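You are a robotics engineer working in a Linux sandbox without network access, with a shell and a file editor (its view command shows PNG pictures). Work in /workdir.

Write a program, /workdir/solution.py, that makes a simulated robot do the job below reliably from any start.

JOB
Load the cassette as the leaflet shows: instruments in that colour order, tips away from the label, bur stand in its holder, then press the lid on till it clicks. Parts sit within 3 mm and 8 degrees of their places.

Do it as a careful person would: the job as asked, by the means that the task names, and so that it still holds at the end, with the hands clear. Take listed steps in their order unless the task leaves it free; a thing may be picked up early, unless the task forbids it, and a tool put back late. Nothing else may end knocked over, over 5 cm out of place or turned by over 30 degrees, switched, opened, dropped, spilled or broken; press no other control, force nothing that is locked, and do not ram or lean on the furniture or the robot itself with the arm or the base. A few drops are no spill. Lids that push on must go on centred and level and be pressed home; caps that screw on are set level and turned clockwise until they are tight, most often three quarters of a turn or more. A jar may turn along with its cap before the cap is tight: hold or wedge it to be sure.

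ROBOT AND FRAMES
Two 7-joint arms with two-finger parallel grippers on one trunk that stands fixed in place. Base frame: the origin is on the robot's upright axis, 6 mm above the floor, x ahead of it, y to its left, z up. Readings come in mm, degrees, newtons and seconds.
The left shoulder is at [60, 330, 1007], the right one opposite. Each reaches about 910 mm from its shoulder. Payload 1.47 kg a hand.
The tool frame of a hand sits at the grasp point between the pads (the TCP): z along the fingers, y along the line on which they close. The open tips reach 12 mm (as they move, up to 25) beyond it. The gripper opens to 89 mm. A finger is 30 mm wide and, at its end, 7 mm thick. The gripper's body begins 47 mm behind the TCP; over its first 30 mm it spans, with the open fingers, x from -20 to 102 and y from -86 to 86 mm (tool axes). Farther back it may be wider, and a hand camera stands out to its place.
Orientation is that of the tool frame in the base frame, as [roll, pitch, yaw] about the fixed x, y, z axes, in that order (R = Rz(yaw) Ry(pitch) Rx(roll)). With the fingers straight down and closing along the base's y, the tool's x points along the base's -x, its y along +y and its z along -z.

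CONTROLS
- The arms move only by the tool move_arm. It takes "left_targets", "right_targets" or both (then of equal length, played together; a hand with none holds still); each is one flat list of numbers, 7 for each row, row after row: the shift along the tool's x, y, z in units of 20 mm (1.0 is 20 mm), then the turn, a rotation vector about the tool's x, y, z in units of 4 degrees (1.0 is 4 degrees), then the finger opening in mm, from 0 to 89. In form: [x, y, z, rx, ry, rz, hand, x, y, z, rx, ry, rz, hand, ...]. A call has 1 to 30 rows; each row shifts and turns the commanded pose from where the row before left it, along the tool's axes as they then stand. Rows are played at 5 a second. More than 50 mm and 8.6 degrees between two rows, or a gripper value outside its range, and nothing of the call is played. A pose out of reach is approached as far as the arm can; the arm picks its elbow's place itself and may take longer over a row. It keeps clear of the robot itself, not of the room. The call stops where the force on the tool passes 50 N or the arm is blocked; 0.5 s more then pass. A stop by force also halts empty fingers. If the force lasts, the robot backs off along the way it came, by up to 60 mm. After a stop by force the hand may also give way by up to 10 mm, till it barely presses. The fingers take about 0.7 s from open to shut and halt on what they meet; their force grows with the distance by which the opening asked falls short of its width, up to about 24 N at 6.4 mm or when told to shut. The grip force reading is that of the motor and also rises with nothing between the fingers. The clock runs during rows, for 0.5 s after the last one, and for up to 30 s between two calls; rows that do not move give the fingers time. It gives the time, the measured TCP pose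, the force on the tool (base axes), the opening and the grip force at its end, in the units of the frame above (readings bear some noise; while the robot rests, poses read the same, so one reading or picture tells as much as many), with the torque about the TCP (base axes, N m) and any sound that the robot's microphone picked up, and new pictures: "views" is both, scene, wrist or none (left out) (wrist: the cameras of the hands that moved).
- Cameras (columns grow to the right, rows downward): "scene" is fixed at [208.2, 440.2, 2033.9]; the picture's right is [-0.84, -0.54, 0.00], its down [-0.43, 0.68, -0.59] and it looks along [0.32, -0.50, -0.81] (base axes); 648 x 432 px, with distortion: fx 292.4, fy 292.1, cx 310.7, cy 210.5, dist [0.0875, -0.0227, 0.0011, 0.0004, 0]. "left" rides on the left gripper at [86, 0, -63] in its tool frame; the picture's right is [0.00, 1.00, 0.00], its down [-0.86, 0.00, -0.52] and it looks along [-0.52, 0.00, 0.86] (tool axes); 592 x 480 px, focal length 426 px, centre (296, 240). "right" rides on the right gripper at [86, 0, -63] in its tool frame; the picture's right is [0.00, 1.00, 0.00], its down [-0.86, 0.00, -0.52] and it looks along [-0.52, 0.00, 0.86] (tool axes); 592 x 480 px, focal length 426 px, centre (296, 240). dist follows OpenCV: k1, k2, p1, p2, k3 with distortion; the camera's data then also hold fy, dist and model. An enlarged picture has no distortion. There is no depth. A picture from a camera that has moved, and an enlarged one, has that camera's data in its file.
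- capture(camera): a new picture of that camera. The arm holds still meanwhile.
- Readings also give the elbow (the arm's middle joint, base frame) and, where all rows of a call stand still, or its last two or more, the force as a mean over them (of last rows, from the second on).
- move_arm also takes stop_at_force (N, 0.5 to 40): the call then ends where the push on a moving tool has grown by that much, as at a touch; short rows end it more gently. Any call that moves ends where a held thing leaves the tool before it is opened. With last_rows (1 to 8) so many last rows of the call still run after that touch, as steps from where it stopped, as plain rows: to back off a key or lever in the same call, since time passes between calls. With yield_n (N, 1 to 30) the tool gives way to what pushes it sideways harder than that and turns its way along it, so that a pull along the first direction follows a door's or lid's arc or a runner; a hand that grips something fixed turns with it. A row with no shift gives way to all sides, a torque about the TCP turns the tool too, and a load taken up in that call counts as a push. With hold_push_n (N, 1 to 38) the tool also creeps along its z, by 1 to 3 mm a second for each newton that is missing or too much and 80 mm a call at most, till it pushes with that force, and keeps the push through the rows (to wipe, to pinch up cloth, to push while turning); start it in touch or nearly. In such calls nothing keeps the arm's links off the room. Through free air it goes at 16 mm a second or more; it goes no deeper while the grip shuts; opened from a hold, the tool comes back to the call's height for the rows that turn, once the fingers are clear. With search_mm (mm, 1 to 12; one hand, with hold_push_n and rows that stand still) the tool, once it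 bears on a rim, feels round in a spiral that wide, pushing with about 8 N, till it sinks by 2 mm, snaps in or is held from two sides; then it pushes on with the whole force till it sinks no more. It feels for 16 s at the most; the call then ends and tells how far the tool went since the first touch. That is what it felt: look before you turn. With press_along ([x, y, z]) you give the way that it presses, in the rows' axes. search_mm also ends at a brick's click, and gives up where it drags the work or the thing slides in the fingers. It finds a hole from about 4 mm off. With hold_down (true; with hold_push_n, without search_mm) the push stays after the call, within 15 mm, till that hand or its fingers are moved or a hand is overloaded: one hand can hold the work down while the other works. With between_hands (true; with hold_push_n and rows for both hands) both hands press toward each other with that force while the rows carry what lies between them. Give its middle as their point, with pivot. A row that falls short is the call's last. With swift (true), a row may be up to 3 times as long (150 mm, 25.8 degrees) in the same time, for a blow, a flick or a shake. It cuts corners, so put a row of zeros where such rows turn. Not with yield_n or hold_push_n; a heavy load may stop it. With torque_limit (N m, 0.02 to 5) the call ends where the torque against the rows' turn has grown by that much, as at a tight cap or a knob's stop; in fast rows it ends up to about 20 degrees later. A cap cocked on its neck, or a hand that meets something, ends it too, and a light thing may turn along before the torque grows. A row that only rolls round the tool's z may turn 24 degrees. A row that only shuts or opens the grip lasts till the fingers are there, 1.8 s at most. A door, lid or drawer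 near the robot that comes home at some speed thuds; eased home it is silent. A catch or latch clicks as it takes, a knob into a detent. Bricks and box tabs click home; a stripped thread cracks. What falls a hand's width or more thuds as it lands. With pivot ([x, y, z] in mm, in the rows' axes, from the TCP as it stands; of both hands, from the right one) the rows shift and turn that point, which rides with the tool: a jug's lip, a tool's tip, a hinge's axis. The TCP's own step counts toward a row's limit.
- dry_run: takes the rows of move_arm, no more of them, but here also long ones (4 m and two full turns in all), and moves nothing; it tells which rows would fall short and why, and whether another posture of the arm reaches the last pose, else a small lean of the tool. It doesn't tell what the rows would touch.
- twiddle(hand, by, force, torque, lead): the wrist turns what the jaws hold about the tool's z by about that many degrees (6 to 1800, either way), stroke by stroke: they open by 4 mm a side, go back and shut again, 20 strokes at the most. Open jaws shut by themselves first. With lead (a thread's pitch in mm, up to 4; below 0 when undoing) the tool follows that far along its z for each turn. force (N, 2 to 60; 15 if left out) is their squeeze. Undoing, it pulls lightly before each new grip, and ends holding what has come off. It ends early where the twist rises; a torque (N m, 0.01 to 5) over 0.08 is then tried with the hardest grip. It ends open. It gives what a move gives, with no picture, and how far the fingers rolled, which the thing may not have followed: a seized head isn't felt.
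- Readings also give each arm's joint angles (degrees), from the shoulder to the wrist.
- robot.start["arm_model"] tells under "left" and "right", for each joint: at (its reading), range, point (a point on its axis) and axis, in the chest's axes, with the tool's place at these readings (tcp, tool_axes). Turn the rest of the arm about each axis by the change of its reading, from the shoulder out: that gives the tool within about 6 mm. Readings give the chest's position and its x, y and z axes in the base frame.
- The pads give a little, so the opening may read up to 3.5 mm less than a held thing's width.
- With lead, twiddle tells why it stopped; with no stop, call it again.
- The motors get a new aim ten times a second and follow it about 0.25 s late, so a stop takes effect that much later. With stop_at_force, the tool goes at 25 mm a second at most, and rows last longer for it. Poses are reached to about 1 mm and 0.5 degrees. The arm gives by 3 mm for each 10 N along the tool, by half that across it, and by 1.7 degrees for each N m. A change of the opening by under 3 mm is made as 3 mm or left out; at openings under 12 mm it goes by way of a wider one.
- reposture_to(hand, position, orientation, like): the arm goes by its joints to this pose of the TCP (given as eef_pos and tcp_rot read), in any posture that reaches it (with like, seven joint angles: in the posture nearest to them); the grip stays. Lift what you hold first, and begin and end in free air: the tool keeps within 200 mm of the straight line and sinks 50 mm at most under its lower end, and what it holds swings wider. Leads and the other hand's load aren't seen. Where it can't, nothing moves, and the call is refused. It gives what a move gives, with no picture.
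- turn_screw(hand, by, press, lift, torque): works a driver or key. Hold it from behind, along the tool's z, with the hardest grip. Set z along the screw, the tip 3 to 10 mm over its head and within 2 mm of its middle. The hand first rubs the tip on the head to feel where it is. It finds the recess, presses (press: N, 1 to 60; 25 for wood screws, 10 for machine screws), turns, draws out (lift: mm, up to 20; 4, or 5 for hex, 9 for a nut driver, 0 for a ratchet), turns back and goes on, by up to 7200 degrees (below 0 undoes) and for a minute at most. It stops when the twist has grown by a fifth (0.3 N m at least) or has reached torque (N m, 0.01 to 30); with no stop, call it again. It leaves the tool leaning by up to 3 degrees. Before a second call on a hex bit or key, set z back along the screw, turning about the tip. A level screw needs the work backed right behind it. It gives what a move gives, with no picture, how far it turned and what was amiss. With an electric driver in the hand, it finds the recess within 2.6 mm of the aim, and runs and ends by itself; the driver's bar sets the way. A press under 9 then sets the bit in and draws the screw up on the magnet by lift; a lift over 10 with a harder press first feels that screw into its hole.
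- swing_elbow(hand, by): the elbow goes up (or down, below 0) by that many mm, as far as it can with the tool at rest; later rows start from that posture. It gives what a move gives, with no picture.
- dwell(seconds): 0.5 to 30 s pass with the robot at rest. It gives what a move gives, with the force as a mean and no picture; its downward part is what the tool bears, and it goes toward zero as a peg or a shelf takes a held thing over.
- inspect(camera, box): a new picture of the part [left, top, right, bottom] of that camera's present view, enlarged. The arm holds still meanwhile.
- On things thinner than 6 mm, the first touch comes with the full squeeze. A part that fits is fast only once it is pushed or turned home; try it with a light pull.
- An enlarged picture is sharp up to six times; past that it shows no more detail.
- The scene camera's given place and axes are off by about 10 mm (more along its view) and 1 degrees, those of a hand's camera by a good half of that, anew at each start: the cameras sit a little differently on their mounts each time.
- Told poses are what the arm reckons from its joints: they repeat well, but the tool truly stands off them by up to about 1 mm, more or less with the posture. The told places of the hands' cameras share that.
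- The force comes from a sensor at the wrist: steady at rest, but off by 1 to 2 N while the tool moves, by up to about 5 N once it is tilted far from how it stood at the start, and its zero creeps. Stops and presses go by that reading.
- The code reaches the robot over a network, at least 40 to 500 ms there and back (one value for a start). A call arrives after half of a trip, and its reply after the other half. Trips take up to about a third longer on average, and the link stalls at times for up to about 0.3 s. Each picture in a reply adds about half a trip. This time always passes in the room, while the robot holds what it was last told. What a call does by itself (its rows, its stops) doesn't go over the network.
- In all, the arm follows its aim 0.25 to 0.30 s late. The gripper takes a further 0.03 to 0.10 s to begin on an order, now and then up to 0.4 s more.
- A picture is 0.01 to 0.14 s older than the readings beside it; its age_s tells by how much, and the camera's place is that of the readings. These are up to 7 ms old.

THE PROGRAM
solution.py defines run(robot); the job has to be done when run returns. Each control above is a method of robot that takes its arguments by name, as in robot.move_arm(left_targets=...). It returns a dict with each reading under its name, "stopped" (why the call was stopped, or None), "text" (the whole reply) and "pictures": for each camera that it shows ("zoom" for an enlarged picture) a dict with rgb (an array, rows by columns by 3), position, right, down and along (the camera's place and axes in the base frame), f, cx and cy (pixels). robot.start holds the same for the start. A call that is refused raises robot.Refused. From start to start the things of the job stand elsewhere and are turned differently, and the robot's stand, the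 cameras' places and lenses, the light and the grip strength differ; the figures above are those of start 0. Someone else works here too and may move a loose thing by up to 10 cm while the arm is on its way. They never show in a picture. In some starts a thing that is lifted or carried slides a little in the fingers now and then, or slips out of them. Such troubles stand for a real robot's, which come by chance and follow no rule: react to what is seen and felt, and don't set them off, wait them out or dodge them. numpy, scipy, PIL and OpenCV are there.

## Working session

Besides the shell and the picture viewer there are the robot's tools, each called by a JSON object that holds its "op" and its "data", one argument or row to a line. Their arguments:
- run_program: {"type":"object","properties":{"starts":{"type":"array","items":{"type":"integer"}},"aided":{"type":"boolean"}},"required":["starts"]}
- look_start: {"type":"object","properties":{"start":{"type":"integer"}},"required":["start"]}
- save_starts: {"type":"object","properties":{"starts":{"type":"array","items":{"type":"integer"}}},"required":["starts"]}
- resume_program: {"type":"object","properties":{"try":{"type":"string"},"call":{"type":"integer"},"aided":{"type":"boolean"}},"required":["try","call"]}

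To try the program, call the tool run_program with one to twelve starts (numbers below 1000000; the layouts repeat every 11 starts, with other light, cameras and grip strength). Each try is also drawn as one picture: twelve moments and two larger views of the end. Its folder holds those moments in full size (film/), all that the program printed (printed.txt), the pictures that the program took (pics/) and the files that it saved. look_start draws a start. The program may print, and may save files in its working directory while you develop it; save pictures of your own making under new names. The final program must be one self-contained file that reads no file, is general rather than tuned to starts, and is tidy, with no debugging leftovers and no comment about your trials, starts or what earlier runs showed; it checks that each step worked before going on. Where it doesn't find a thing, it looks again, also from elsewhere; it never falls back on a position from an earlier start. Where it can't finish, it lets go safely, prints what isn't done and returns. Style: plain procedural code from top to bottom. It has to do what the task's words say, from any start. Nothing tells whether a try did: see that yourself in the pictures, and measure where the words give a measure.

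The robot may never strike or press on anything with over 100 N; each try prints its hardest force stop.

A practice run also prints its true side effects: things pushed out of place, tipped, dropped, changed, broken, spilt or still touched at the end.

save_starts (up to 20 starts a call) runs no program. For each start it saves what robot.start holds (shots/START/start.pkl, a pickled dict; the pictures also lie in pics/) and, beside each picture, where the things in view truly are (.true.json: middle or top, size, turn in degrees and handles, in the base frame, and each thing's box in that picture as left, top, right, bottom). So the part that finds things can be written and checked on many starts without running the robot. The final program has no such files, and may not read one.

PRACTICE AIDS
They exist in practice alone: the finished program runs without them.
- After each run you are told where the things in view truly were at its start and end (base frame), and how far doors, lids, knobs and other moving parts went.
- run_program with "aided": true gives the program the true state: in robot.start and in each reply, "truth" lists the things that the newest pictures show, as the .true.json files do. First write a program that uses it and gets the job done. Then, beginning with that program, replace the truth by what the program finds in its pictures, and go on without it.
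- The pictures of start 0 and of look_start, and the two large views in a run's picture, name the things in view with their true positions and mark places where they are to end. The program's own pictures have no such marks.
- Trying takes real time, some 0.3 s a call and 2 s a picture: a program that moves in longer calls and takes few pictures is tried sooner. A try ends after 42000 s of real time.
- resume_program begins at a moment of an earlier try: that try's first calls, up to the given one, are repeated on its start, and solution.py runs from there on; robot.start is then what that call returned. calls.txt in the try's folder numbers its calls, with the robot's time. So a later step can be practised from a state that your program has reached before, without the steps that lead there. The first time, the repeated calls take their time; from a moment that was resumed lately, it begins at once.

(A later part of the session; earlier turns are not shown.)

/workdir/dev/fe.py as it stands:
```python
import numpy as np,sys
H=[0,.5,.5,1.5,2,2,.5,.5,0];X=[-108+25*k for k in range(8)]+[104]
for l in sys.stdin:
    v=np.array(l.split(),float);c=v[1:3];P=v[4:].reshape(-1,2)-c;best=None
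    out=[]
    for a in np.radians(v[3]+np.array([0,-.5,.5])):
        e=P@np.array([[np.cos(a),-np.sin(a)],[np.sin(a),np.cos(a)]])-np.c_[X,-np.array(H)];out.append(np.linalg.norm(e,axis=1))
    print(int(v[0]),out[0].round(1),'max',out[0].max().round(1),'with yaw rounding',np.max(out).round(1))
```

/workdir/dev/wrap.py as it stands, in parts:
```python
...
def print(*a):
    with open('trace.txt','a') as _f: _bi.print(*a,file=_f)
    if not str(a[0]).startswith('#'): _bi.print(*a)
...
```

{"op": "run_program", "data": {
  "starts": [3003,3004,3005,3006,3007,3008,3009,3010,3011,3012,3013,3014]
}}

```text
start 3003: the program ran to its end; ended at 989 s after 474 calls; force stops 0; side effects: none; picture: runs/044_start3003/film.png
truly, at the start (base frame, mm): open instrument cassette middle [686.0, 114.0, 749.0], turned 8.0 degrees; blue mouth mirror middle [707.0, -199.0, 751.0], turned -178.0 degrees; yellow dental probe middle [614.0, -203.0, 752.0], turned 2.0 degrees; green gum probe middle [769.0, -197.0, 752.0], turned -178.0 degrees; orange spoon excavator middle [552.0, -205.0, 752.0], turned -178.0 degrees; red filling plugger middle [645.0, -204.0, 752.0], turned 2.0 degrees; purple ball burnisher middle [738.0, -200.0, 752.0], turned 2.0 degrees; pink hand scaler middle [583.0, -205.0, 752.0], turned -178.0 degrees; black cement spatula middle [676.0, -201.0, 752.0], turned -178.0 degrees; gold bur stand middle [909.0, -173.0, 745.0], turned 30.0 degrees; cassette lid middle [661.0, 386.0, 751.0], turned 4.0 degrees; blue lid board middle [661.0, 386.0, 737.0], turned -86.0 degrees
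truly, at the end (base frame, mm): open instrument cassette middle [603.0, 120.0, 749.0], turned 9.0 degrees; blue mouth mirror middle [496.0, 103.0, 750.0], turned 10.0 degrees; yellow dental probe middle [521.0, 107.0, 751.0], turned 9.0 degrees; green gum probe middle [546.0, 110.0, 751.0], turned 10.0 degrees; orange spoon excavator middle [570.0, 113.0, 751.0], turned 10.0 degrees; red filling plugger middle [596.0, 117.0, 751.0], turned 10.0 degrees; purple ball burnisher middle [620.0, 122.0, 751.0], turned 10.0 degrees; pink hand scaler middle [645.0, 127.0, 751.0], turned 9.0 degrees; black cement spatula middle [669.0, 131.0, 751.0], turned 9.0 degrees; gold bur stand middle [706.0, 138.0, 752.0], turned 10.0 degrees; cassette lid middle [603.0, 120.0, 771.0], turned 9.0 degrees; blue lid board middle [661.0, 386.0, 737.0], turned -86.0 degrees; teal t-shirt middle [778.0, 804.0, 734.0], its own corners (two of the hem, then the upper outer ends) [[533.0, 602.0, 734.0], [504.0, 965.0, 735.0], [883.0, 1088.0, 735.0], [926.0, 540.0, 735.0]], the middle of its top edge [1001.0, 822.0, 734.0], 100% lying open
Missed or lost hold of the blue instrument; looking for it again.
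Missed or lost hold of the black instrument; looking for it again.
The cassette is loaded and its lid has clicked home.

start 3004: the program ran to its end; ended at 1114 s after 521 calls; force stops 0; side effects: none; picture: runs/044_start3004/film.png
truly, at the start (base frame, mm): open instrument cassette middle [704.0, 165.0, 751.0], turned 176.0 degrees; blue mouth mirror middle [726.0, -119.0, 753.0], turned 179.0 degrees; yellow dental probe middle [633.0, -117.0, 753.0], turned -1.0 degrees; green gum probe middle [788.0, -120.0, 753.0], turned 179.0 degrees; orange spoon excavator middle [571.0, -115.0, 754.0], turned 179.0 degrees; red filling plugger middle [664.0, -119.0, 754.0], turned -1.0 degrees; purple ball burnisher middle [757.0, -121.0, 754.0], turned -1.0 degrees; pink hand scaler middle [602.0, -116.0, 754.0], turned 179.0 degrees; black cement spatula middle [695.0, -118.0, 754.0], turned 179.0 degrees; gold bur stand middle [826.0, -54.0, 750.0], turned -171.0 degrees; cassette lid middle [649.0, 430.0, 753.0], turned -5.0 degrees
truly, at the end (base frame, mm): open instrument cassette middle [703.0, 165.0, 751.0], turned 176.0 degrees; blue mouth mirror middle [811.0, 157.0, 752.0], turned 176.0 degrees; yellow dental probe middle [787.0, 160.0, 752.0], turned 175.0 degrees; green gum probe middle [761.0, 163.0, 752.0], turned 176.0 degrees; orange spoon excavator middle [737.0, 165.0, 753.0], turned 176.0 degrees; red filling plugger middle [712.0, 166.0, 753.0], turned 176.0 degrees; purple ball burnisher middle [687.0, 168.0, 753.0], turned 176.0 degrees; pink hand scaler middle [662.0, 169.0, 753.0], turned 175.0 degrees; black cement spatula middle [637.0, 171.0, 753.0], turned 176.0 degrees; gold bur stand middle [600.0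, 173.0, 753.0], turned 176.0 degrees; cassette lid middle [703.0, 165.0, 773.0], turned -4.0 degrees; blue lid board middle [649.0, 430.0, 739.0], turned -95.0 degrees; teal t-shirt middle [721.0, 834.0, 736.0], its own corners (two of the hem, then the upper outer ends) [[493.0, 613.0, 735.0], [436.0, 973.0, 736.0], [804.0, 1125.0, 736.0], [889.0, 583.0, 736.0]], the middle of its top edge [942.0, 869.0, 735.0], 100% lying open
Missed or lost hold of the blue instrument; looking for it again.
Missed or lost hold of the blue instrument; looking for it again.
Missed or lost hold of the lid; looking for it again.
The cassette is loaded and its lid has clicked home.

start 3005: the program ran to its end; ended at 1031 s after 544 calls; force stops 0; side effects: none; picture: runs/044_start3005/film.png
truly, at the start (base frame, mm): open instrument cassette middle [689.0, 23.0, 757.0], turned -95.0 degrees; blue mouth mirror middle [729.0, -255.0, 759.0], turned -180.0 degrees; yellow dental probe middle [636.0, -255.0, 760.0], turned 0.0 degrees; green gum probe middle [791.0, -255.0, 760.0], turned -180.0 degrees; orange spoon excavator middle [574.0, -254.0, 760.0], turned -180.0 degrees; red filling plugger middle [667.0, -257.0, 760.0], turned 0.0 degrees; purple ball burnisher middle [760.0, -257.0, 760.0], turned 0.0 degrees; pink hand scaler middle [605.0, -255.0, 760.0], turned -180.0 degrees; black cement spatula middle [698.0, -255.0, 760.0], turned -180.0 degrees; gold bur stand middle [835.0, -255.0, 757.0], turned 0.0 degrees; cassette lid middle [691.0, 328.0, 759.0], turned 16.0 degrees; white instrument board middle [707.0, -255.0, 751.0], turned -90.0 degrees; blue lid board middle [691.0, 328.0, 745.0], turned -74.0 degrees
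truly, at the end (base frame, mm): open instrument cassette middle [763.0, 7.0, 757.0], turned -102.0 degrees; blue mouth mirror middle [784.0, 112.0, 758.0], turned -102.0 degrees; yellow dental probe middle [779.0, 89.0, 759.0], turned -102.0 degrees; green gum probe middle [774.0, 64.0, 759.0], turned -102.0 degrees; orange spoon excavator middle [768.0, 39.0, 759.0], turned -102.0 degrees; red filling plugger middle [762.0, 16.0, 759.0], turned -102.0 degrees; purple ball burnisher middle [757.0, -9.0, 759.0], turned -102.0 degrees; pink hand scaler middle [753.0, -34.0, 760.0], turned -102.0 degrees; black cement spatula middle [749.0, -59.0, 759.0], turned -102.0 degrees; gold bur stand middle [742.0, -95.0, 760.0], turned 78.0 degrees; cassette lid middle [763.0, 7.0, 779.0], turned -102.0 degrees; teal t-shirt middle [785.0, 742.0, 742.0], its own corners (two of the hem, then the upper outer ends) [[543.0, 536.0, 742.0], [509.0, 900.0, 743.0], [886.0, 1027.0, 743.0], [937.0, 481.0, 743.0]], the middle of its top edge [1008.0, 763.0, 742.0], 100% lying open; blue lid board middle [691.0, 328.0, 745.0], turned -74.0 degrees; white instrument board middle [707.0, -255.0, 751.0], turned -90.0 degrees
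Missed or lost hold of the blue instrument; looking for it again.
Missed or lost hold of the blue instrument; looking for it again.
Missed or lost hold of the yellow instrument; looking for it again.
The cassette is loaded and its lid has clicked home.

start 3006: the program ran to its end; ended at 778 s after 375 calls; force stops 0; side effects: none; picture: runs/044_start3006/film.png
truly, at the start (base frame, mm): open instrument cassette middle [696.0, -94.0, 753.0], turned -111.0 degrees; blue mouth mirror middle [697.0, -398.0, 755.0], turned 174.0 degrees; yellow dental probe middle [605.0, -388.0, 755.0], turned -6.0 degrees; green gum probe middle [759.0, -405.0, 755.0], turned 174.0 degrees; orange spoon excavator middle [543.0, -381.0, 756.0], turned 174.0 degrees; red filling plugger middle [636.0, -393.0, 756.0], turned -6.0 degrees; purple ball burnisher middle [728.0, -403.0, 756.0], turned -6.0 degrees; pink hand scaler middle [574.0, -385.0, 756.0], turned 174.0 degrees; black cement spatula middle [667.0, -395.0, 756.0], turned 174.0 degrees; gold bur stand middle [803.0, -409.0, 752.0], turned -6.0 degrees; cassette lid middle [736.0, 234.0, 755.0], turned -6.0 degrees; white instrument board middle [676.0, -396.0, 746.0], turned -96.0 degrees
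truly, at the end (base frame, mm): open instrument cassette middle [770.0, -78.0, 753.0], turned -110.0 degrees; blue mouth mirror middle [807.0, 23.0, 754.0], turned -110.0 degrees; yellow dental probe middle [798.0, -1.0, 754.0], turned -111.0 degrees; green gum probe middle [790.0, -24.0, 754.0], turned -111.0 degrees; orange spoon excavator middle [780.0, -47.0, 755.0], turned -110.0 degrees; red filling plugger middle [770.0, -71.0, 755.0], turned -110.0 degrees; purple ball burnisher middle [763.0, -93.0, 755.0], turned -110.0 degrees; pink hand scaler middle [755.0, -118.0, 755.0], turned -110.0 degrees; black cement spatula middle [747.0, -142.0, 755.0], turned -110.0 degrees; gold bur stand middle [734.0, -176.0, 755.0], turned 70.0 degrees; cassette lid middle [770.0, -78.0, 775.0], turned 70.0 degrees; white instrument board middle [676.0, -396.0, 746.0], turned -96.0 degrees; teal t-shirt middle [846.0, 615.0, 738.0], its own corners (two of the hem, then the upper outer ends) [[586.0, 433.0, 738.0], [587.0, 798.0, 739.0], [973.0, 889.0, 739.0], [972.0, 340.0, 739.0]], the middle of its top edge [1070.0, 614.0, 738.0], 100% lying open
The cassette is loaded and its lid has clicked home.

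start 3007: the program ran to its end; ended at 673 s after 344 calls; force stops 0; side effects: none; picture: runs/044_start3007/film.png
truly, at the start (base frame, mm): open instrument cassette middle [696.0, -103.0, 754.0], turned -95.0 degrees; blue mouth mirror middle [716.0, -396.0, 756.0], turned 173.0 degrees; yellow dental probe middle [624.0, -385.0, 756.0], turned -7.0 degrees; green gum probe middle [777.0, -404.0, 756.0], turned 173.0 degrees; orange spoon excavator middle [562.0, -376.0, 757.0], turned 173.0 degrees; red filling plugger middle [654.0, -390.0, 757.0], turned -7.0 degrees; purple ball burnisher middle [747.0, -402.0, 757.0], turned -7.0 degrees; pink hand scaler middle [593.0, -381.0, 757.0], turned 173.0 degrees; black cement spatula middle [685.0, -392.0, 757.0], turned 173.0 degrees; gold bur stand middle [831.0, -350.0, 754.0], turned -173.0 degrees; cassette lid middle [742.0, 190.0, 756.0], turned 6.0 degrees; white instrument board middle [694.0, -394.0, 748.0], turned -97.0 degrees; blue lid board middle [742.0, 190.0, 742.0], turned -84.0 degrees
truly, at the end (base frame, mm): open instrument cassette middle [696.0, -103.0, 754.0], turned -95.0 degrees; blue mouth mirror middle [706.0, 5.0, 755.0], turned -95.0 degrees; yellow dental probe middle [703.0, -21.0, 755.0], turned -96.0 degrees; green gum probe middle [701.0, -45.0, 755.0], turned -95.0 degrees; orange spoon excavator middle [698.0, -70.0, 756.0], turned -95.0 degrees; red filling plugger middle [696.0, -95.0, 756.0], turned -95.0 degrees; purple ball burnisher middle [693.0, -121.0, 756.0], turned -95.0 degrees; pink hand scaler middle [693.0, -145.0, 756.0], turned -95.0 degrees; black cement spatula middle [690.0, -170.0, 756.0], turned -95.0 degrees; gold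 bur stand middle [687.0, -207.0, 757.0], turned 85.0 degrees; cassette lid middle [696.0, -103.0, 776.0], turned 85.0 degrees; white instrument board middle [694.0, -394.0, 748.0], turned -97.0 degrees; teal t-shirt middle [892.0, 570.0, 739.0], its own corners (two of the hem, then the upper outer ends) [[623.0, 400.0, 739.0], [641.0, 765.0, 740.0], [1032.0, 838.0, 740.0], [1005.0, 289.0, 740.0]], the middle of its top edge [1115.0, 559.0, 739.0], 100% lying open
The cassette is loaded and its lid has clicked home.

start 3008: the program ran to its end; ended at 664 s after 339 calls; force stops 0; side effects: none; picture: runs/044_start3008/film.png
truly, at the start (base frame, mm): open instrument cassette middle [688.0, 0.0, 749.0], turned -103.0 degrees; blue mouth mirror middle [703.0, -309.0, 751.0], turned -179.0 degrees; yellow dental probe middle [610.0, -311.0, 751.0], turned 1.0 degrees; green gum probe middle [765.0, -308.0, 751.0], turned -179.0 degrees; orange spoon excavator middle [548.0, -311.0, 752.0], turned -179.0 degrees; red filling plugger middle [641.0, -312.0, 752.0], turned 1.0 degrees; purple ball burnisher middle [734.0, -310.0, 752.0], turned 1.0 degrees; pink hand scaler middle [579.0, -311.0, 752.0], turned -179.0 degrees; black cement spatula middle [672.0, -309.0, 752.0], turned -179.0 degrees; gold bur stand middle [809.0, -307.0, 748.0], turned 1.0 degrees; cassette lid middle [721.0, 324.0, 751.0], turned -17.0 degrees; white instrument board middle [681.0, -309.0, 742.0], turned -89.0 degrees; blue lid board middle [721.0, 324.0, 737.0], turned -107.0 degrees
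truly, at the end (base frame, mm): open instrument cassette middle [688.0, 0.0, 749.0], turned -103.0 degrees; blue mouth mirror middle [713.0, 105.0, 750.0], turned -104.0 degrees; yellow dental probe middle [708.0, 80.0, 750.0], turned -104.0 degrees; green gum probe middle [702.0, 56.0, 750.0], turned -103.0 degrees; orange spoon excavator middle [695.0, 32.0, 751.0], turned -103.0 degrees; red filling plugger middle [688.0, 7.0, 751.0], turned -104.0 degrees; purple ball burnisher middle [682.0, -16.0, 751.0], turned -103.0 degrees; pink hand scaler middle [678.0, -41.0, 751.0], turned -103.0 degrees; black cement spatula middle [672.0, -65.0, 751.0], turned -103.0 degrees; gold bur stand middle [664.0, -102.0, 751.0], turned 77.0 degrees; cassette lid middle [688.0, 0.0, 771.0], turned 77.0 degrees; white instrument board middle [681.0, -309.0, 742.0], turned -89.0 degrees; blue lid board middle [721.0, 324.0, 737.0], turned -107.0 degrees; teal t-shirt middle [861.0, 717.0, 734.0], its own corners (two of the hem, then the upper outer ends) [[599.0, 539.0, 733.0], [605.0, 904.0, 734.0], [993.0, 990.0, 734.0], [984.0, 441.0, 734.0]], the middle of its top edge [1085.0, 713.0, 733.0], 100% lying open
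The cassette is loaded and its lid has clicked home.

start 3009: the program ran to its end; ended at 1118 s after 527 calls; force stops 0; side effects: none; picture: runs/044_start3009/film.png
truly, at the start (base frame, mm): open instrument cassette middle [682.0, 16.0, 764.0], turned 172.0 degrees; blue mouth mirror middle [730.0, -242.0, 766.0], turned 176.0 degrees; yellow dental probe middle [637.0, -235.0, 766.0], turned -4.0 degrees; green gum probe middle [792.0, -246.0, 766.0], turned 176.0 degrees; orange spoon excavator middle [575.0, -230.0, 767.0], turned 176.0 degrees; red filling plugger middle [668.0, -239.0, 767.0], turned -4.0 degrees; purple ball burnisher middle [761.0, -245.0, 767.0], turned -4.0 degrees; pink hand scaler middle [606.0, -233.0, 767.0], turned 176.0 degrees; black cement spatula middle [699.0, -240.0, 767.0], turned 176.0 degrees; gold bur stand middle [918.0, -246.0, 759.0], turned 75.0 degrees; cassette lid middle [707.0, 343.0, 766.0], turned -6.0 degrees; blue lid board middle [707.0, 343.0, 752.0], turned -96.0 degrees
truly, at the end (base frame, mm): open instrument cassette middle [694.0, 66.0, 764.0], turned 173.0 degrees; blue mouth mirror middle [801.0, 54.0, 765.0], turned 173.0 degrees; yellow dental probe middle [776.0, 57.0, 765.0], turned 173.0 degrees; green gum probe middle [752.0, 60.0, 765.0], turned 173.0 degrees; orange spoon excavator middle [727.0, 64.0, 766.0], turned 173.0 degrees; red filling plugger middle [702.0, 67.0, 766.0], turned 173.0 degrees; purple ball burnisher middle [677.0, 70.0, 766.0], turned 173.0 degrees; pink hand scaler middle [653.0, 72.0, 766.0], turned 173.0 degrees; black cement spatula middle [627.0, 74.0, 766.0], turned 173.0 degrees; gold bur stand middle [591.0, 78.0,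 766.0], turned 173.0 degrees; cassette lid middle [694.0, 66.0, 786.0], turned -7.0 degrees; blue lid board middle [707.0, 343.0, 752.0], turned -96.0 degrees; teal t-shirt middle [839.0, 732.0, 749.0], its own corners (two of the hem, then the upper outer ends) [[587.0, 540.0, 748.0], [573.0, 904.0, 749.0], [956.0, 1011.0, 749.0], [977.0, 462.0, 749.0]], the middle of its top edge [1063.0, 740.0, 748.0], 100% lying open; white instrument board middle [708.0, -240.0, 757.0], turned -94.0 degrees
The cassette is loaded and its lid has clicked home.

start 3010: the program ran to its end; ended at 686 s after 350 calls; force stops 0; side effects: none; picture: runs/044_start3010/film.png
truly, at the start (base frame, mm): open instrument cassette middle [729.0, -64.0, 760.0], turned -78.0 degrees; blue mouth mirror middle [719.0, -351.0, 762.0], turned 175.0 degrees; yellow dental probe middle [627.0, -342.0, 762.0], turned -5.0 degrees; green gum probe middle [781.0, -356.0, 762.0], turned 175.0 degrees; orange spoon excavator middle [565.0, -336.0, 763.0], turned 175.0 degrees; red filling plugger middle [658.0, -347.0, 763.0], turned -5.0 degrees; purple ball burnisher middle [750.0, -355.0, 763.0], turned -5.0 degrees; pink hand scaler middle [596.0, -339.0, 763.0], turned 175.0 degrees; black cement spatula middle [689.0, -348.0, 763.0], turned 175.0 degrees; gold bur stand middle [912.0, -380.0, 756.0], turned -148.0 degrees; cassette lid middle [750.0, 234.0, 762.0], turned -4.0 degrees; white instrument board middle [698.0, -348.0, 754.0], turned -95.0 degrees
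truly, at the end (base frame, mm): open instrument cassette middle [729.0, -64.0, 760.0], turned -78.0 degrees; blue mouth mirror middle [707.0, 42.0, 761.0], turned -78.0 degrees; yellow dental probe middle [713.0, 18.0, 761.0], turned -78.0 degrees; green gum probe middle [717.0, -7.0, 761.0], turned -78.0 degrees; orange spoon excavator middle [721.0, -32.0, 762.0], turned -78.0 degrees; red filling plugger middle [726.0, -56.0, 762.0], turned -78.0 degrees; purple ball burnisher middle [731.0, -81.0, 762.0], turned -78.0 degrees; pink hand scaler middle [737.0, -105.0, 762.0], turned -78.0 degrees; black cement spatula middle [743.0, -129.0, 762.0], turned -78.0 degrees; gold bur stand middle [750.0, -165.0, 763.0], turned 102.0 degrees; cassette lid middle [729.0, -64.0, 782.0], turned -78.0 degrees; white instrument board middle [698.0, -348.0, 754.0], turned -95.0 degrees; teal t-shirt middle [884.0, 635.0, 745.0], its own corners (two of the hem, then the upper outer ends) [[621.0, 457.0, 745.0], [627.0, 822.0, 746.0], [1016.0, 907.0, 746.0], [1006.0, 358.0, 746.0]], the middle of its top edge [1108.0, 631.0, 745.0], 100% lying open
The cassette is loaded and its lid has clicked home.

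start 3011: the program ran to its end; ended at 761 s after 379 calls; force stops 0; side effects: none; picture: runs/044_start3011/film.png
truly, at the start (base frame, mm): open instrument cassette middle [687.0, 14.0, 747.0], turned -26.0 degrees; blue mouth mirror middle [701.0, -274.0, 749.0], turned 175.0 degrees; yellow dental probe middle [609.0, -266.0, 749.0], turned -5.0 degrees; green gum probe middle [763.0, -280.0, 749.0], turned 175.0 degrees; orange spoon excavator middle [547.0, -259.0, 750.0], turned 175.0 degrees; red filling plugger middle [639.0, -270.0, 750.0], turned -5.0 degrees; purple ball burnisher middle [732.0, -279.0, 750.0], turned -5.0 degrees; pink hand scaler middle [578.0, -263.0, 750.0], turned 175.0 degrees; black cement spatula middle [670.0, -271.0, 750.0], turned 175.0 degrees; gold bur stand middle [808.0, -312.0, 747.0], turned 176.0 degrees; cassette lid middle [752.0, 301.0, 749.0], turned -11.0 degrees; blue lid board middle [752.0, 301.0, 735.0], turned -101.0 degrees; white instrument board middle [679.0, -272.0, 741.0], turned -95.0 degrees
truly, at the end (base frame, mm): open instrument cassette middle [687.0, 14.0, 747.0], turned -26.0 degrees; blue mouth mirror middle [590.0, 61.0, 748.0], turned -27.0 degrees; yellow dental probe middle [613.0, 52.0, 748.0], turned -26.0 degrees; green gum probe middle [634.0, 38.0, 748.0], turned -27.0 degrees; orange spoon excavator middle [657.0, 27.0, 749.0], turned -27.0 degrees; red filling plugger middle [679.0, 16.0, 749.0], turned -27.0 degrees; purple ball burnisher middle [702.0, 6.0, 749.0], turned -27.0 degrees; pink hand scaler middle [725.0, -4.0, 749.0], turned -26.0 degrees; black cement spatula middle [748.0, -15.0, 749.0], turned -27.0 degrees; gold bur stand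 middle [781.0, -31.0, 750.0], turned 153.0 degrees; cassette lid middle [687.0, 14.0, 769.0], turned -26.0 degrees; white instrument board middle [679.0, -272.0, 741.0], turned -95.0 degrees; teal t-shirt middle [890.0, 690.0, 732.0], its own corners (two of the hem, then the upper outer ends) [[621.0, 522.0, 732.0], [640.0, 886.0, 733.0], [1031.0, 958.0, 733.0], [1003.0, 409.0, 733.0]], the middle of its top edge [1114.0, 678.0, 732.0], 100% lying open; blue lid board middle [752.0, 301.0, 735.0], turned -101.0 degrees
Missed or lost hold of the purple instrument; looking for it again.
The cassette is loaded and its lid has clicked home.

start 3012: the program ran to its end; ended at 724 s after 329 calls; force stops 0; side effects: none; picture: runs/044_start3012/film.png
truly, at the start (base frame, mm): open instrument cassette middle [674.0, -42.0, 749.0], turned -102.0 degrees; blue mouth mirror middle [693.0, -348.0, 751.0], turned 179.0 degrees; yellow dental probe middle [600.0, -346.0, 751.0], turned -1.0 degrees; green gum probe middle [755.0, -349.0, 751.0], turned 179.0 degrees; orange spoon excavator middle [538.0, -344.0, 752.0], turned 179.0 degrees; red filling plugger middle [631.0, -348.0, 752.0], turned -1.0 degrees; purple ball burnisher middle [724.0, -350.0, 752.0], turned -1.0 degrees; pink hand scaler middle [569.0, -345.0, 752.0], turned 179.0 degrees; black cement spatula middle [662.0, -347.0, 752.0], turned 179.0 degrees; gold bur stand middle [923.0, -346.0, 745.0], turned -158.0 degrees; cassette lid middle [702.0, 242.0, 751.0], turned -6.0 degrees; white instrument board middle [671.0, -347.0, 743.0], turned -91.0 degrees; blue lid board middle [702.0, 242.0, 737.0], turned -96.0 degrees
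truly, at the end (base frame, mm): open instrument cassette middle [674.0, -42.0, 749.0], turned -102.0 degrees; blue mouth mirror middle [696.0, 64.0, 750.0], turned -102.0 degrees; yellow dental probe middle [691.0, 39.0, 750.0], turned -102.0 degrees; green gum probe middle [686.0, 16.0, 750.0], turned -102.0 degrees; orange spoon excavator middle [680.0, -9.0, 751.0], turned -101.0 degrees; red filling plugger middle [674.0, -33.0, 751.0], turned -102.0 degrees; purple ball burnisher middle [668.0, -58.0, 751.0], turned -102.0 degrees; pink hand scaler middle [665.0, -83.0, 751.0], turned -101.0 degrees; black cement spatula middle [660.0, -107.0, 751.0], turned -102.0 degrees; gold bur stand middle [653.0, -144.0, 752.0], turned -102.0 degrees; cassette lid middle [674.0, -42.0, 771.0], turned -102.0 degrees; white instrument board middle [671.0, -347.0, 743.0], turned -91.0 degrees; teal t-shirt middle [862.0, 645.0, 734.0], its own corners (two of the hem, then the upper outer ends) [[598.0, 469.0, 734.0], [608.0, 834.0, 735.0], [997.0, 916.0, 735.0], [982.0, 367.0, 735.0]], the middle of its top edge [1086.0, 639.0, 734.0], 100% lying open; blue lid board middle [702.0, 242.0, 737.0], turned -96.0 degrees
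The cassette is loaded and its lid has clicked home.

start 3013: the program ran to its end; ended at 640 s after 346 calls; force stops 0; side effects: none; picture: runs/044_start3013/film.png
truly, at the start (base frame, mm): open instrument cassette middle [684.0, -69.0, 763.0], turned 166.0 degrees; blue mouth mirror middle [681.0, -344.0, 765.0], turned 173.0 degrees; yellow dental probe middle [589.0, -333.0, 765.0], turned -7.0 degrees; green gum probe middle [743.0, -351.0, 765.0], turned 173.0 degrees; orange spoon excavator middle [527.0, -324.0, 766.0], turned 173.0 degrees; red filling plugger middle [619.0, -338.0, 766.0], turned -7.0 degrees; purple ball burnisher middle [712.0, -349.0, 766.0], turned -7.0 degrees; pink hand scaler middle [558.0, -329.0, 766.0], turned 173.0 degrees; black cement spatula middle [650.0, -340.0, 766.0], turned 173.0 degrees; gold bur stand middle [856.0, -336.0, 758.0], turned 162.0 degrees; cassette lid middle [717.0, 177.0, 765.0], turned -3.0 degrees; blue lid board middle [717.0, 177.0, 751.0], turned -93.0 degrees; white instrument board middle [659.0, -341.0, 756.0], turned -97.0 degrees
truly, at the end (base frame, mm): open instrument cassette middle [635.0, -84.0, 763.0], turned 168.0 degrees; blue mouth mirror middle [741.0, -106.0, 764.0], turned 168.0 degrees; yellow dental probe middle [717.0, -102.0, 764.0], turned 168.0 degrees; green gum probe middle [692.0, -94.0, 764.0], turned 168.0 degrees; orange spoon excavator middle [669.0, -89.0, 765.0], turned 168.0 degrees; red filling plugger middle [644.0, -84.0, 765.0], turned 168.0 degrees; purple ball burnisher middle [619.0, -80.0, 765.0], turned 168.0 degrees; pink hand scaler middle [595.0, -75.0, 765.0], turned 168.0 degrees; black cement spatula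 middle [570.0, -69.0, 765.0], turned 167.0 degrees; gold bur stand middle [534.0, -63.0, 765.0], turned 168.0 degrees; cassette lid middle [635.0, -84.0, 785.0], turned -12.0 degrees; white instrument board middle [659.0, -341.0, 756.0], turned -97.0 degrees; teal t-shirt middle [879.0, 635.0, 748.0], its own corners (two of the hem, then the upper outer ends) [[610.0, 466.0, 748.0], [629.0, 831.0, 749.0], [1020.0, 902.0, 749.0], [991.0, 354.0, 749.0]], the middle of its top edge [1102.0, 623.0, 747.0], 100% lying open
The cassette is loaded and its lid has clicked home.

start 3014: the program ran to its end; ended at 1035 s after 436 calls; force stops 0; side effects: none; picture: runs/044_start3014/film.png
truly, at the start (base frame, mm): open instrument cassette middle [686.0, 114.0, 749.0], turned 8.0 degrees; blue mouth mirror middle [707.0, -199.0, 751.0], turned -178.0 degrees; yellow dental probe middle [614.0, -203.0, 751.0], turned 2.0 degrees; green gum probe middle [769.0, -197.0, 751.0], turned -178.0 degrees; orange spoon excavator middle [552.0, -205.0, 752.0], turned -178.0 degrees; red filling plugger middle [645.0, -204.0, 752.0], turned 2.0 degrees; purple ball burnisher middle [738.0, -200.0, 752.0], turned 2.0 degrees; pink hand scaler middle [583.0, -205.0, 752.0], turned -178.0 degrees; black cement spatula middle [676.0, -201.0, 752.0], turned -178.0 degrees; gold bur stand middle [909.0, -173.0, 745.0], turned 30.0 degrees; cassette lid middle [661.0, 386.0, 751.0], turned 4.0 degrees; white instrument board middle [685.0, -200.0, 743.0], turned -88.0 degrees; blue lid board middle [661.0, 386.0, 737.0], turned -86.0 degrees
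truly, at the end (base frame, mm): open instrument cassette middle [686.0, 114.0, 749.0], turned 8.0 degrees; blue mouth mirror middle [580.0, 99.0, 750.0], turned 8.0 degrees; yellow dental probe middle [604.0, 101.0, 750.0], turned 7.0 degrees; green gum probe middle [628.0, 107.0, 750.0], turned 8.0 degrees; orange spoon excavator middle [654.0, 108.0, 751.0], turned 8.0 degrees; red filling plugger middle [679.0, 111.0, 751.0], turned 8.0 degrees; purple ball burnisher middle [703.0, 115.0, 751.0], turned 8.0 degrees; pink hand scaler middle [728.0, 120.0, 751.0], turned 8.0 degrees; black cement spatula middle [752.0, 123.0, 751.0], turned 8.0 degrees; gold bur stand middle [789.0, 129.0, 752.0], turned 8.0 degrees; cassette lid middle [686.0, 114.0, 771.0], turned 8.0 degrees; blue lid board middle [661.0, 386.0, 737.0], turned -86.0 degrees; teal t-shirt middle [778.0, 804.0, 734.0], its own corners (two of the hem, then the upper outer ends) [[533.0, 602.0, 734.0], [504.0, 965.0, 735.0], [883.0, 1088.0, 735.0], [926.0, 540.0, 735.0]], the middle of its top edge [1001.0, 822.0, 734.0], 100% lying open
The cassette is loaded and its lid has clicked home.
```

```bash
cd /workdir/dev; python3 fe.py <<'EOF'
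3003 603 120 9 496 103 521 107 546 110 570 113 596 117 620 122 645 127 669 131 706 138
3004 703 165 176 811 157 787 160 761 163 737 165 712 166 687 168 662 169 637 171 600 173
3005 763 7 -102 784 112 779 89 774 64 768 39 762 16 757 -9 753 -34 749 -59 742 -95
3006 770 -78 -110 807 23 798 -1 790 -24 780 -47 770 -71 763 -93 755 -118 747 -142 734 -176
3007 696 -103 -95 706 5 703 -21 701 -45 698 -70 696 -95 693 -121 693 -145 690 -170 687 -207
3008 688 0 -103 713 105 708 80 702 56 695 32 688 7 682 -16 678 -41 672 -65 664 -102
3009 694 66 173 801 54 776 57 752 60 727 64 702 67 677 70 653 72 627 74 591 78
3010 729 -64 -78 707 42 713 18 717 -7 721 -32 726 -56 731 -81 737 -105 743 -129 750 -165
3011 687 14 -26 590 61 613 52 634 38 657 27 679 16 702 6 725 -4 748 -15 781 -31
3012 674 -42 -102 696 64 691 39 686 16 680 -9 674 -33 668 -58 665 -83 660 -107 653 -144
3013 635 -84 168 741 -106 717 -102 692 -94 669 -89 644 -84 619 -80 595 -75 570 -69 534 -63
3014 686 114 8 580 99 604 101 628 107 654 108 679 111 703 115 728 120 752 123 789 129
EOF
ls /workdir/runs/044_start3003/film; python3 - <<'EOF'
import cv2,glob
print(cv2.imread(sorted(glob.glob('/workdir/runs/044_start3003/film/*'))[0]).shape, cv2.imread('/workdir/runs/044_start3003/film.png').shape)
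EOF
```

```text
3003 [0.3 0.5 0.5 0.7 0.6 1.3 1.  1.  1.8] max 1.8 with yaw rounding 2.6
3004 [0.5 1.2 1.6 1.3 1.  0.8 1.  1.2 1.1] max 1.6 with yaw rounding 2.1
3005 [1.6 1.  0.6 0.7 1.  0.6 0.8 0.7 0.7] max 1.6 with yaw rounding 2.4
3006 [0.5 1.2 0.9 0.5 1.5 0.8 0.7 1.3 0.5] max 1.5 with yaw rounding 1.7
3007 [0.7 0.8 0.5 0.6 1.3 1.3 1.2 0.5 0.4] max 1.3 with yaw rounding 1.6
3008 [0.7 2.1 1.6 1.1 1.3 0.3 0.2 0.5 0.9] max 2.1 with yaw rounding 2.8
3009 [1.2 0.8 0.7 0.5 0.2 0.4 0.7 0.9 0.7] max 1.2 with yaw rounding 2.1
3010 [0.6 2.  0.7 0.3 0.9 0.4 0.3 0.8 1. ] max 2.0 with yaw rounding 2.7
3011 [0.4 2.2 1.2 0.3 0.3 1.4 1.  1.3 0.8] max 2.2 with yaw rounding 2.9
3012 [0.6 0.4 1.2 0.7 0.8 0.6 0.2 0.6 0.7] max 1.2 with yaw rounding 1.6
3013 [0.6 1.4 1.6 1.5 0.8 1.5 1.  0.7 1. ] max 1.6 with yaw rounding 2.1
3014 [0.9 1.  1.7 0.5 0.7 0.6 0.7 0.5 0.5] max 1.7 with yaw rounding 2.2
00_0s.png
01_49s.png
02_79s.png
03_124s.png
04_161s.png
05_231s.png
06_287s.png
07_422s.png
08_528s.png
09_732s.png
10_855s.png
11_989s.png
(400, 640, 3) (1000, 1280, 3)
```

View /workdir/runs/044_start3003/film.png

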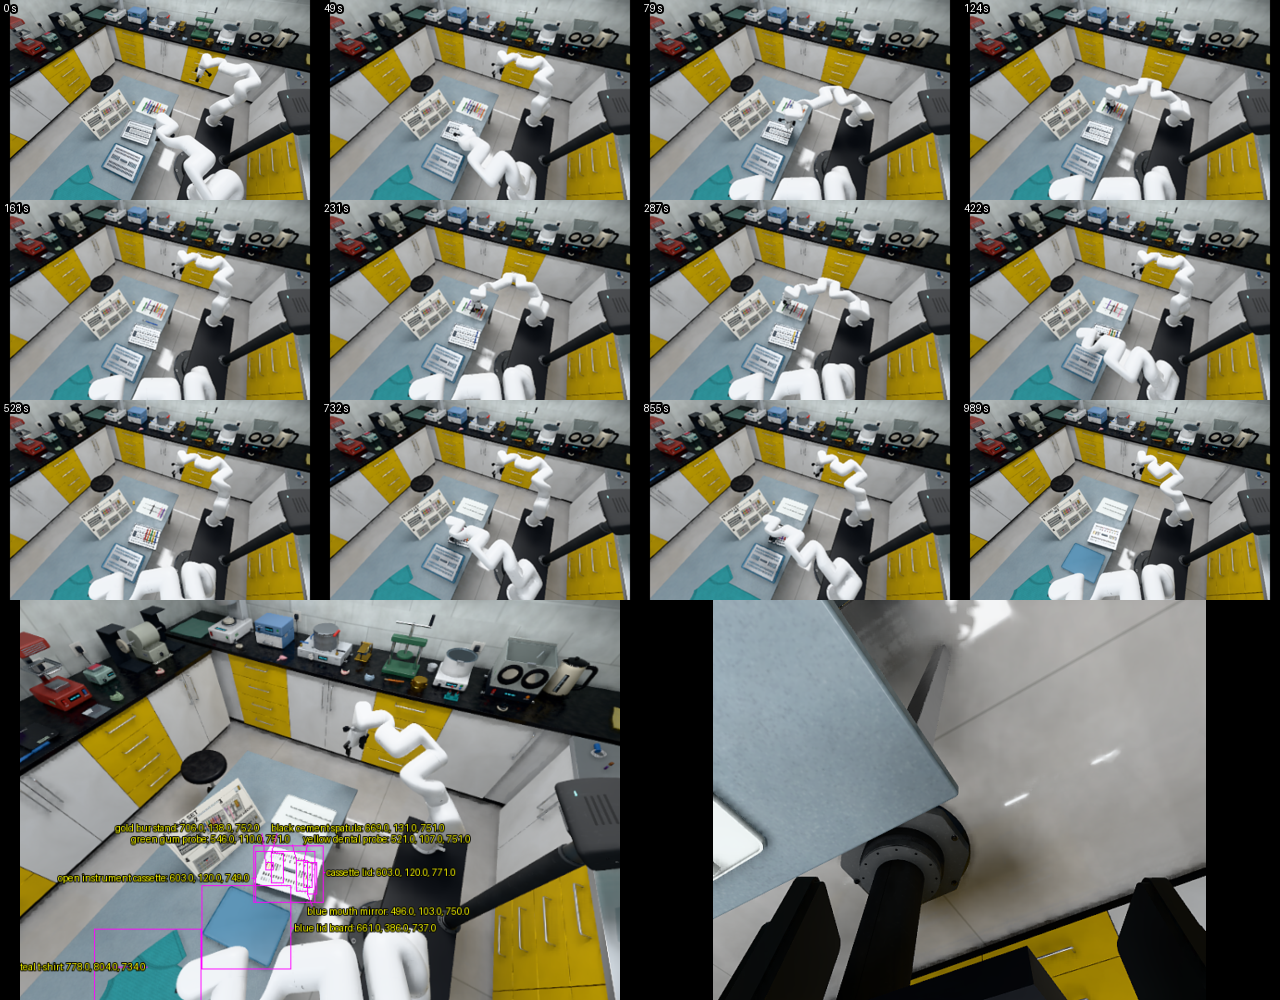

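```bash
cd /workdir/runs; ls 044_start3007/pics | tail -8; python3 - <<'EOF'
import cv2,glob,numpy as np,os
rows=[]
for s in (3005,3006,3009,3013):
    fs=sorted(glob.glob(f'044_start{s}/film/*'))
    r=[]
    for f in [fs[i] for i in (0,3,4,5,7,11)]:
        im=cv2.resize(cv2.imread(f)[130:330,160:380],(220,200));cv2.putText(im,f'{s} '+os.path.basename(f)[3:-4],(3,14),0,.5,(0,0,255),2);r.append(im)
    rows.append(np.hstack(r))
cv2.imwrite('/tmp/m.png',np.vstack(rows))
ims=[]
for s in range(3003,3015):
    fs=sorted(glob.glob(f'044_start{s}/pics/*.png'))[-25:]
    best=None
    for f in fs:
        im=cv2.imread(f);h,sa,v=cv2.split(cv2.cvtColor(im,cv2.COLOR_BGR2HSV));m=(sa>110)&(v>50)
        if min((m&(abs(h.astype(int)-c)<9)).sum() for c in(25,68,135))>500: best=im
    best=cv2.resize(best,(400,324));cv2.putText(best,str(s),(3,16),0,.6,(0,0,255),2);ims.append(best)
cv2.imwrite('/tmp/n.png',np.vstack([np.hstack(ims[i:i+4]) for i in(0,4,8)]))
EOF
```

```text
361_right.json
361_right.png
363_right.json
363_right.png
367_left.json
367_left.png
379_left.json
379_left.png
```

View /tmp/m.png

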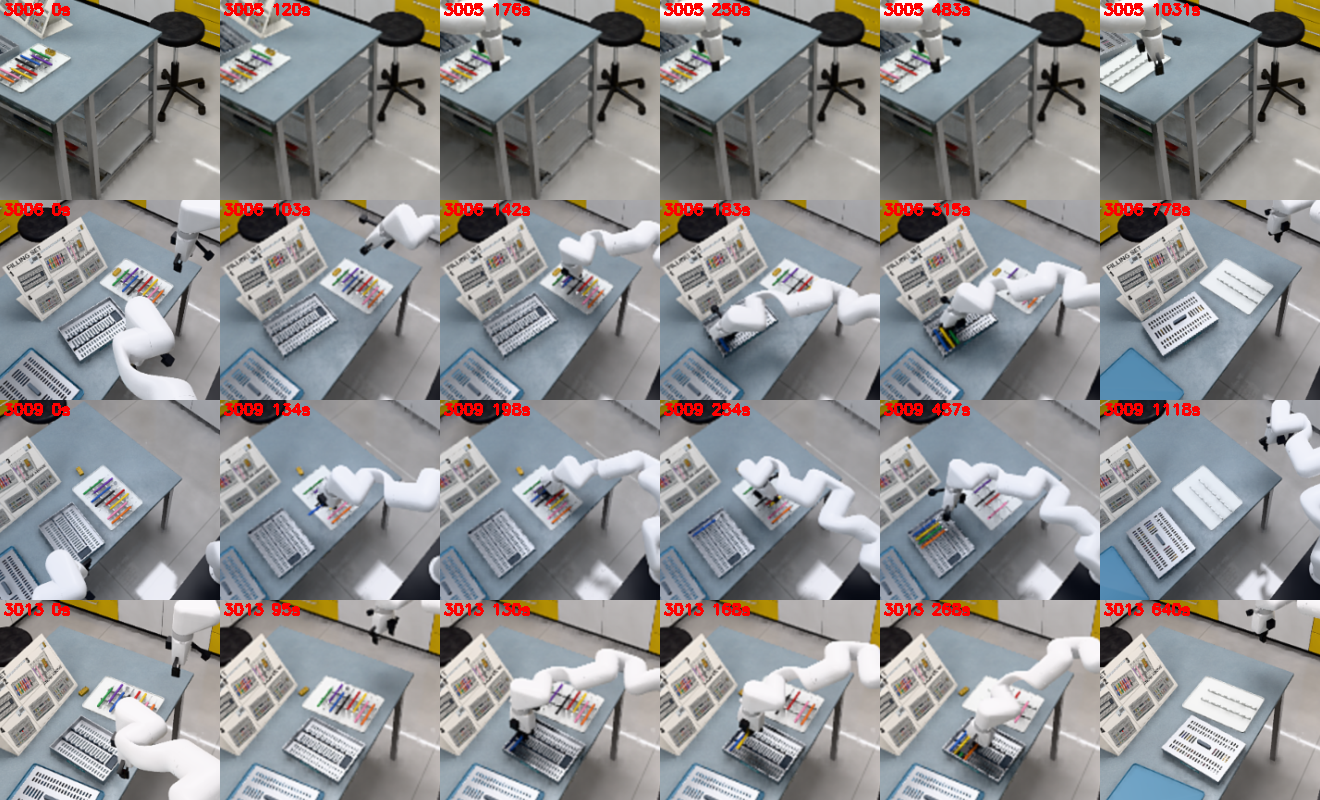

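View /tmp/n.png

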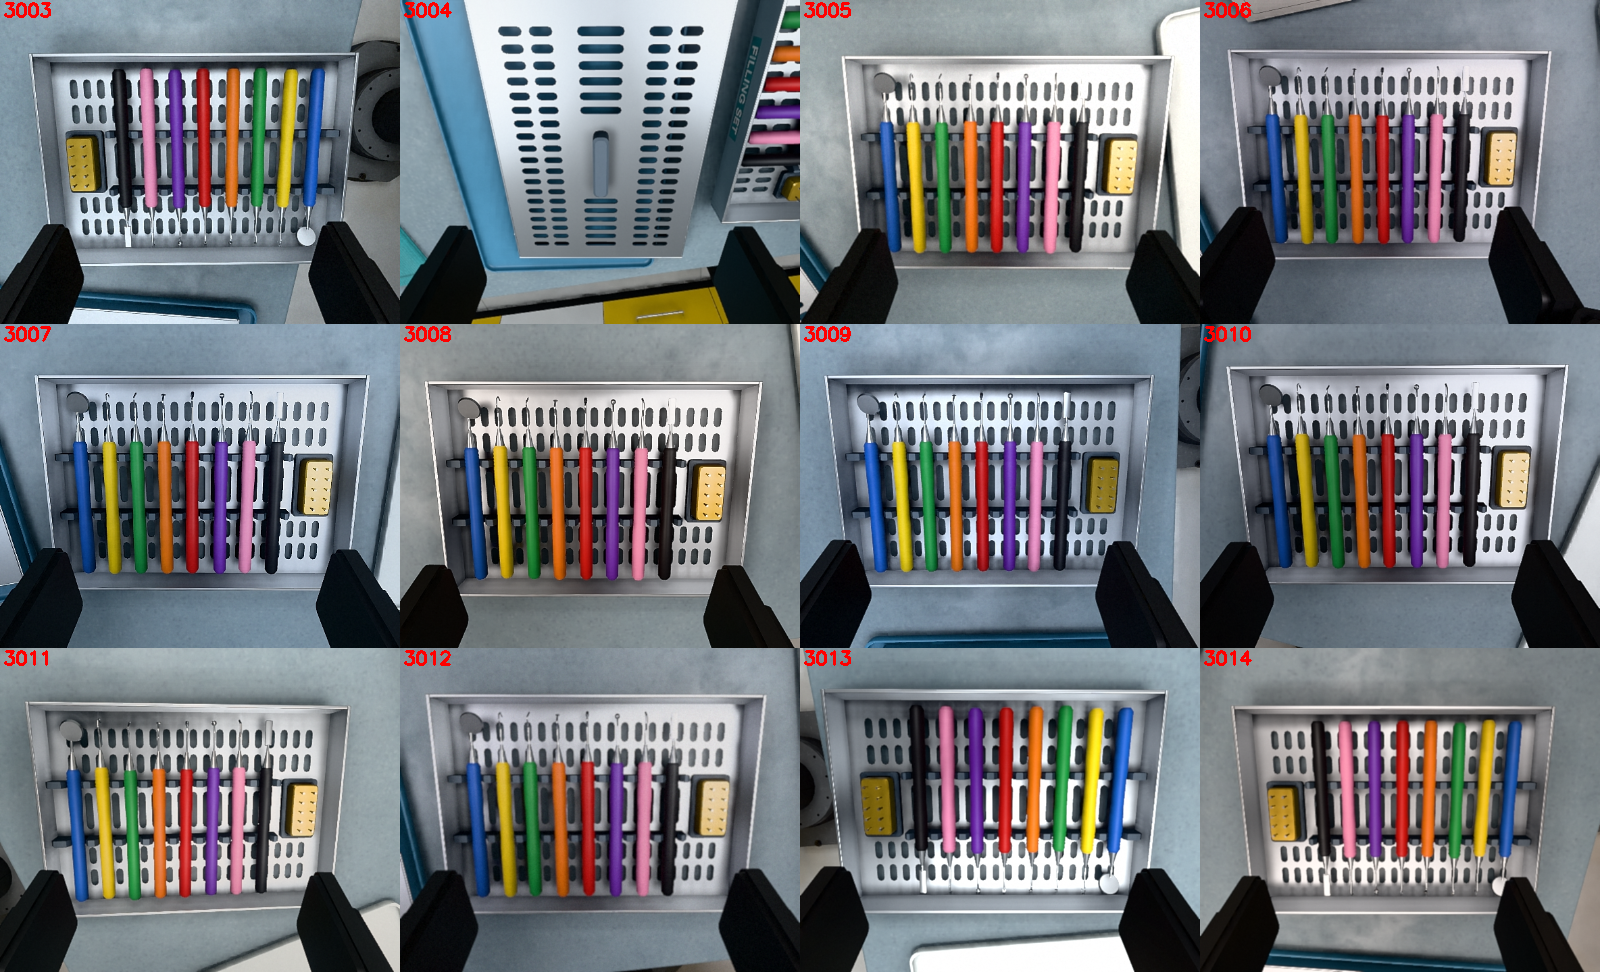

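```bash
cd /workdir; cmp solution.py runs/044_start3014/solution.py && echo "final file is the tested file"; python3 -m py_compile solution.py && echo compiles; grep -n "print(" solution.py
```

```text
final file is the tested file
compiles
1548:    print(f"Missed or lost hold of {title(name)}; looking for it again.")
1663:    print(f"The {name} instrument may lie rolled about its axis.")
1754:        print("The cassette is loaded and its lid has clicked home.")
1756:        print(f"Stopped: {trouble}. Not done: {', '.join(state['to_do'])}.")
1761:            print(f"The {hand} hand is not clear: {trouble}.")
```

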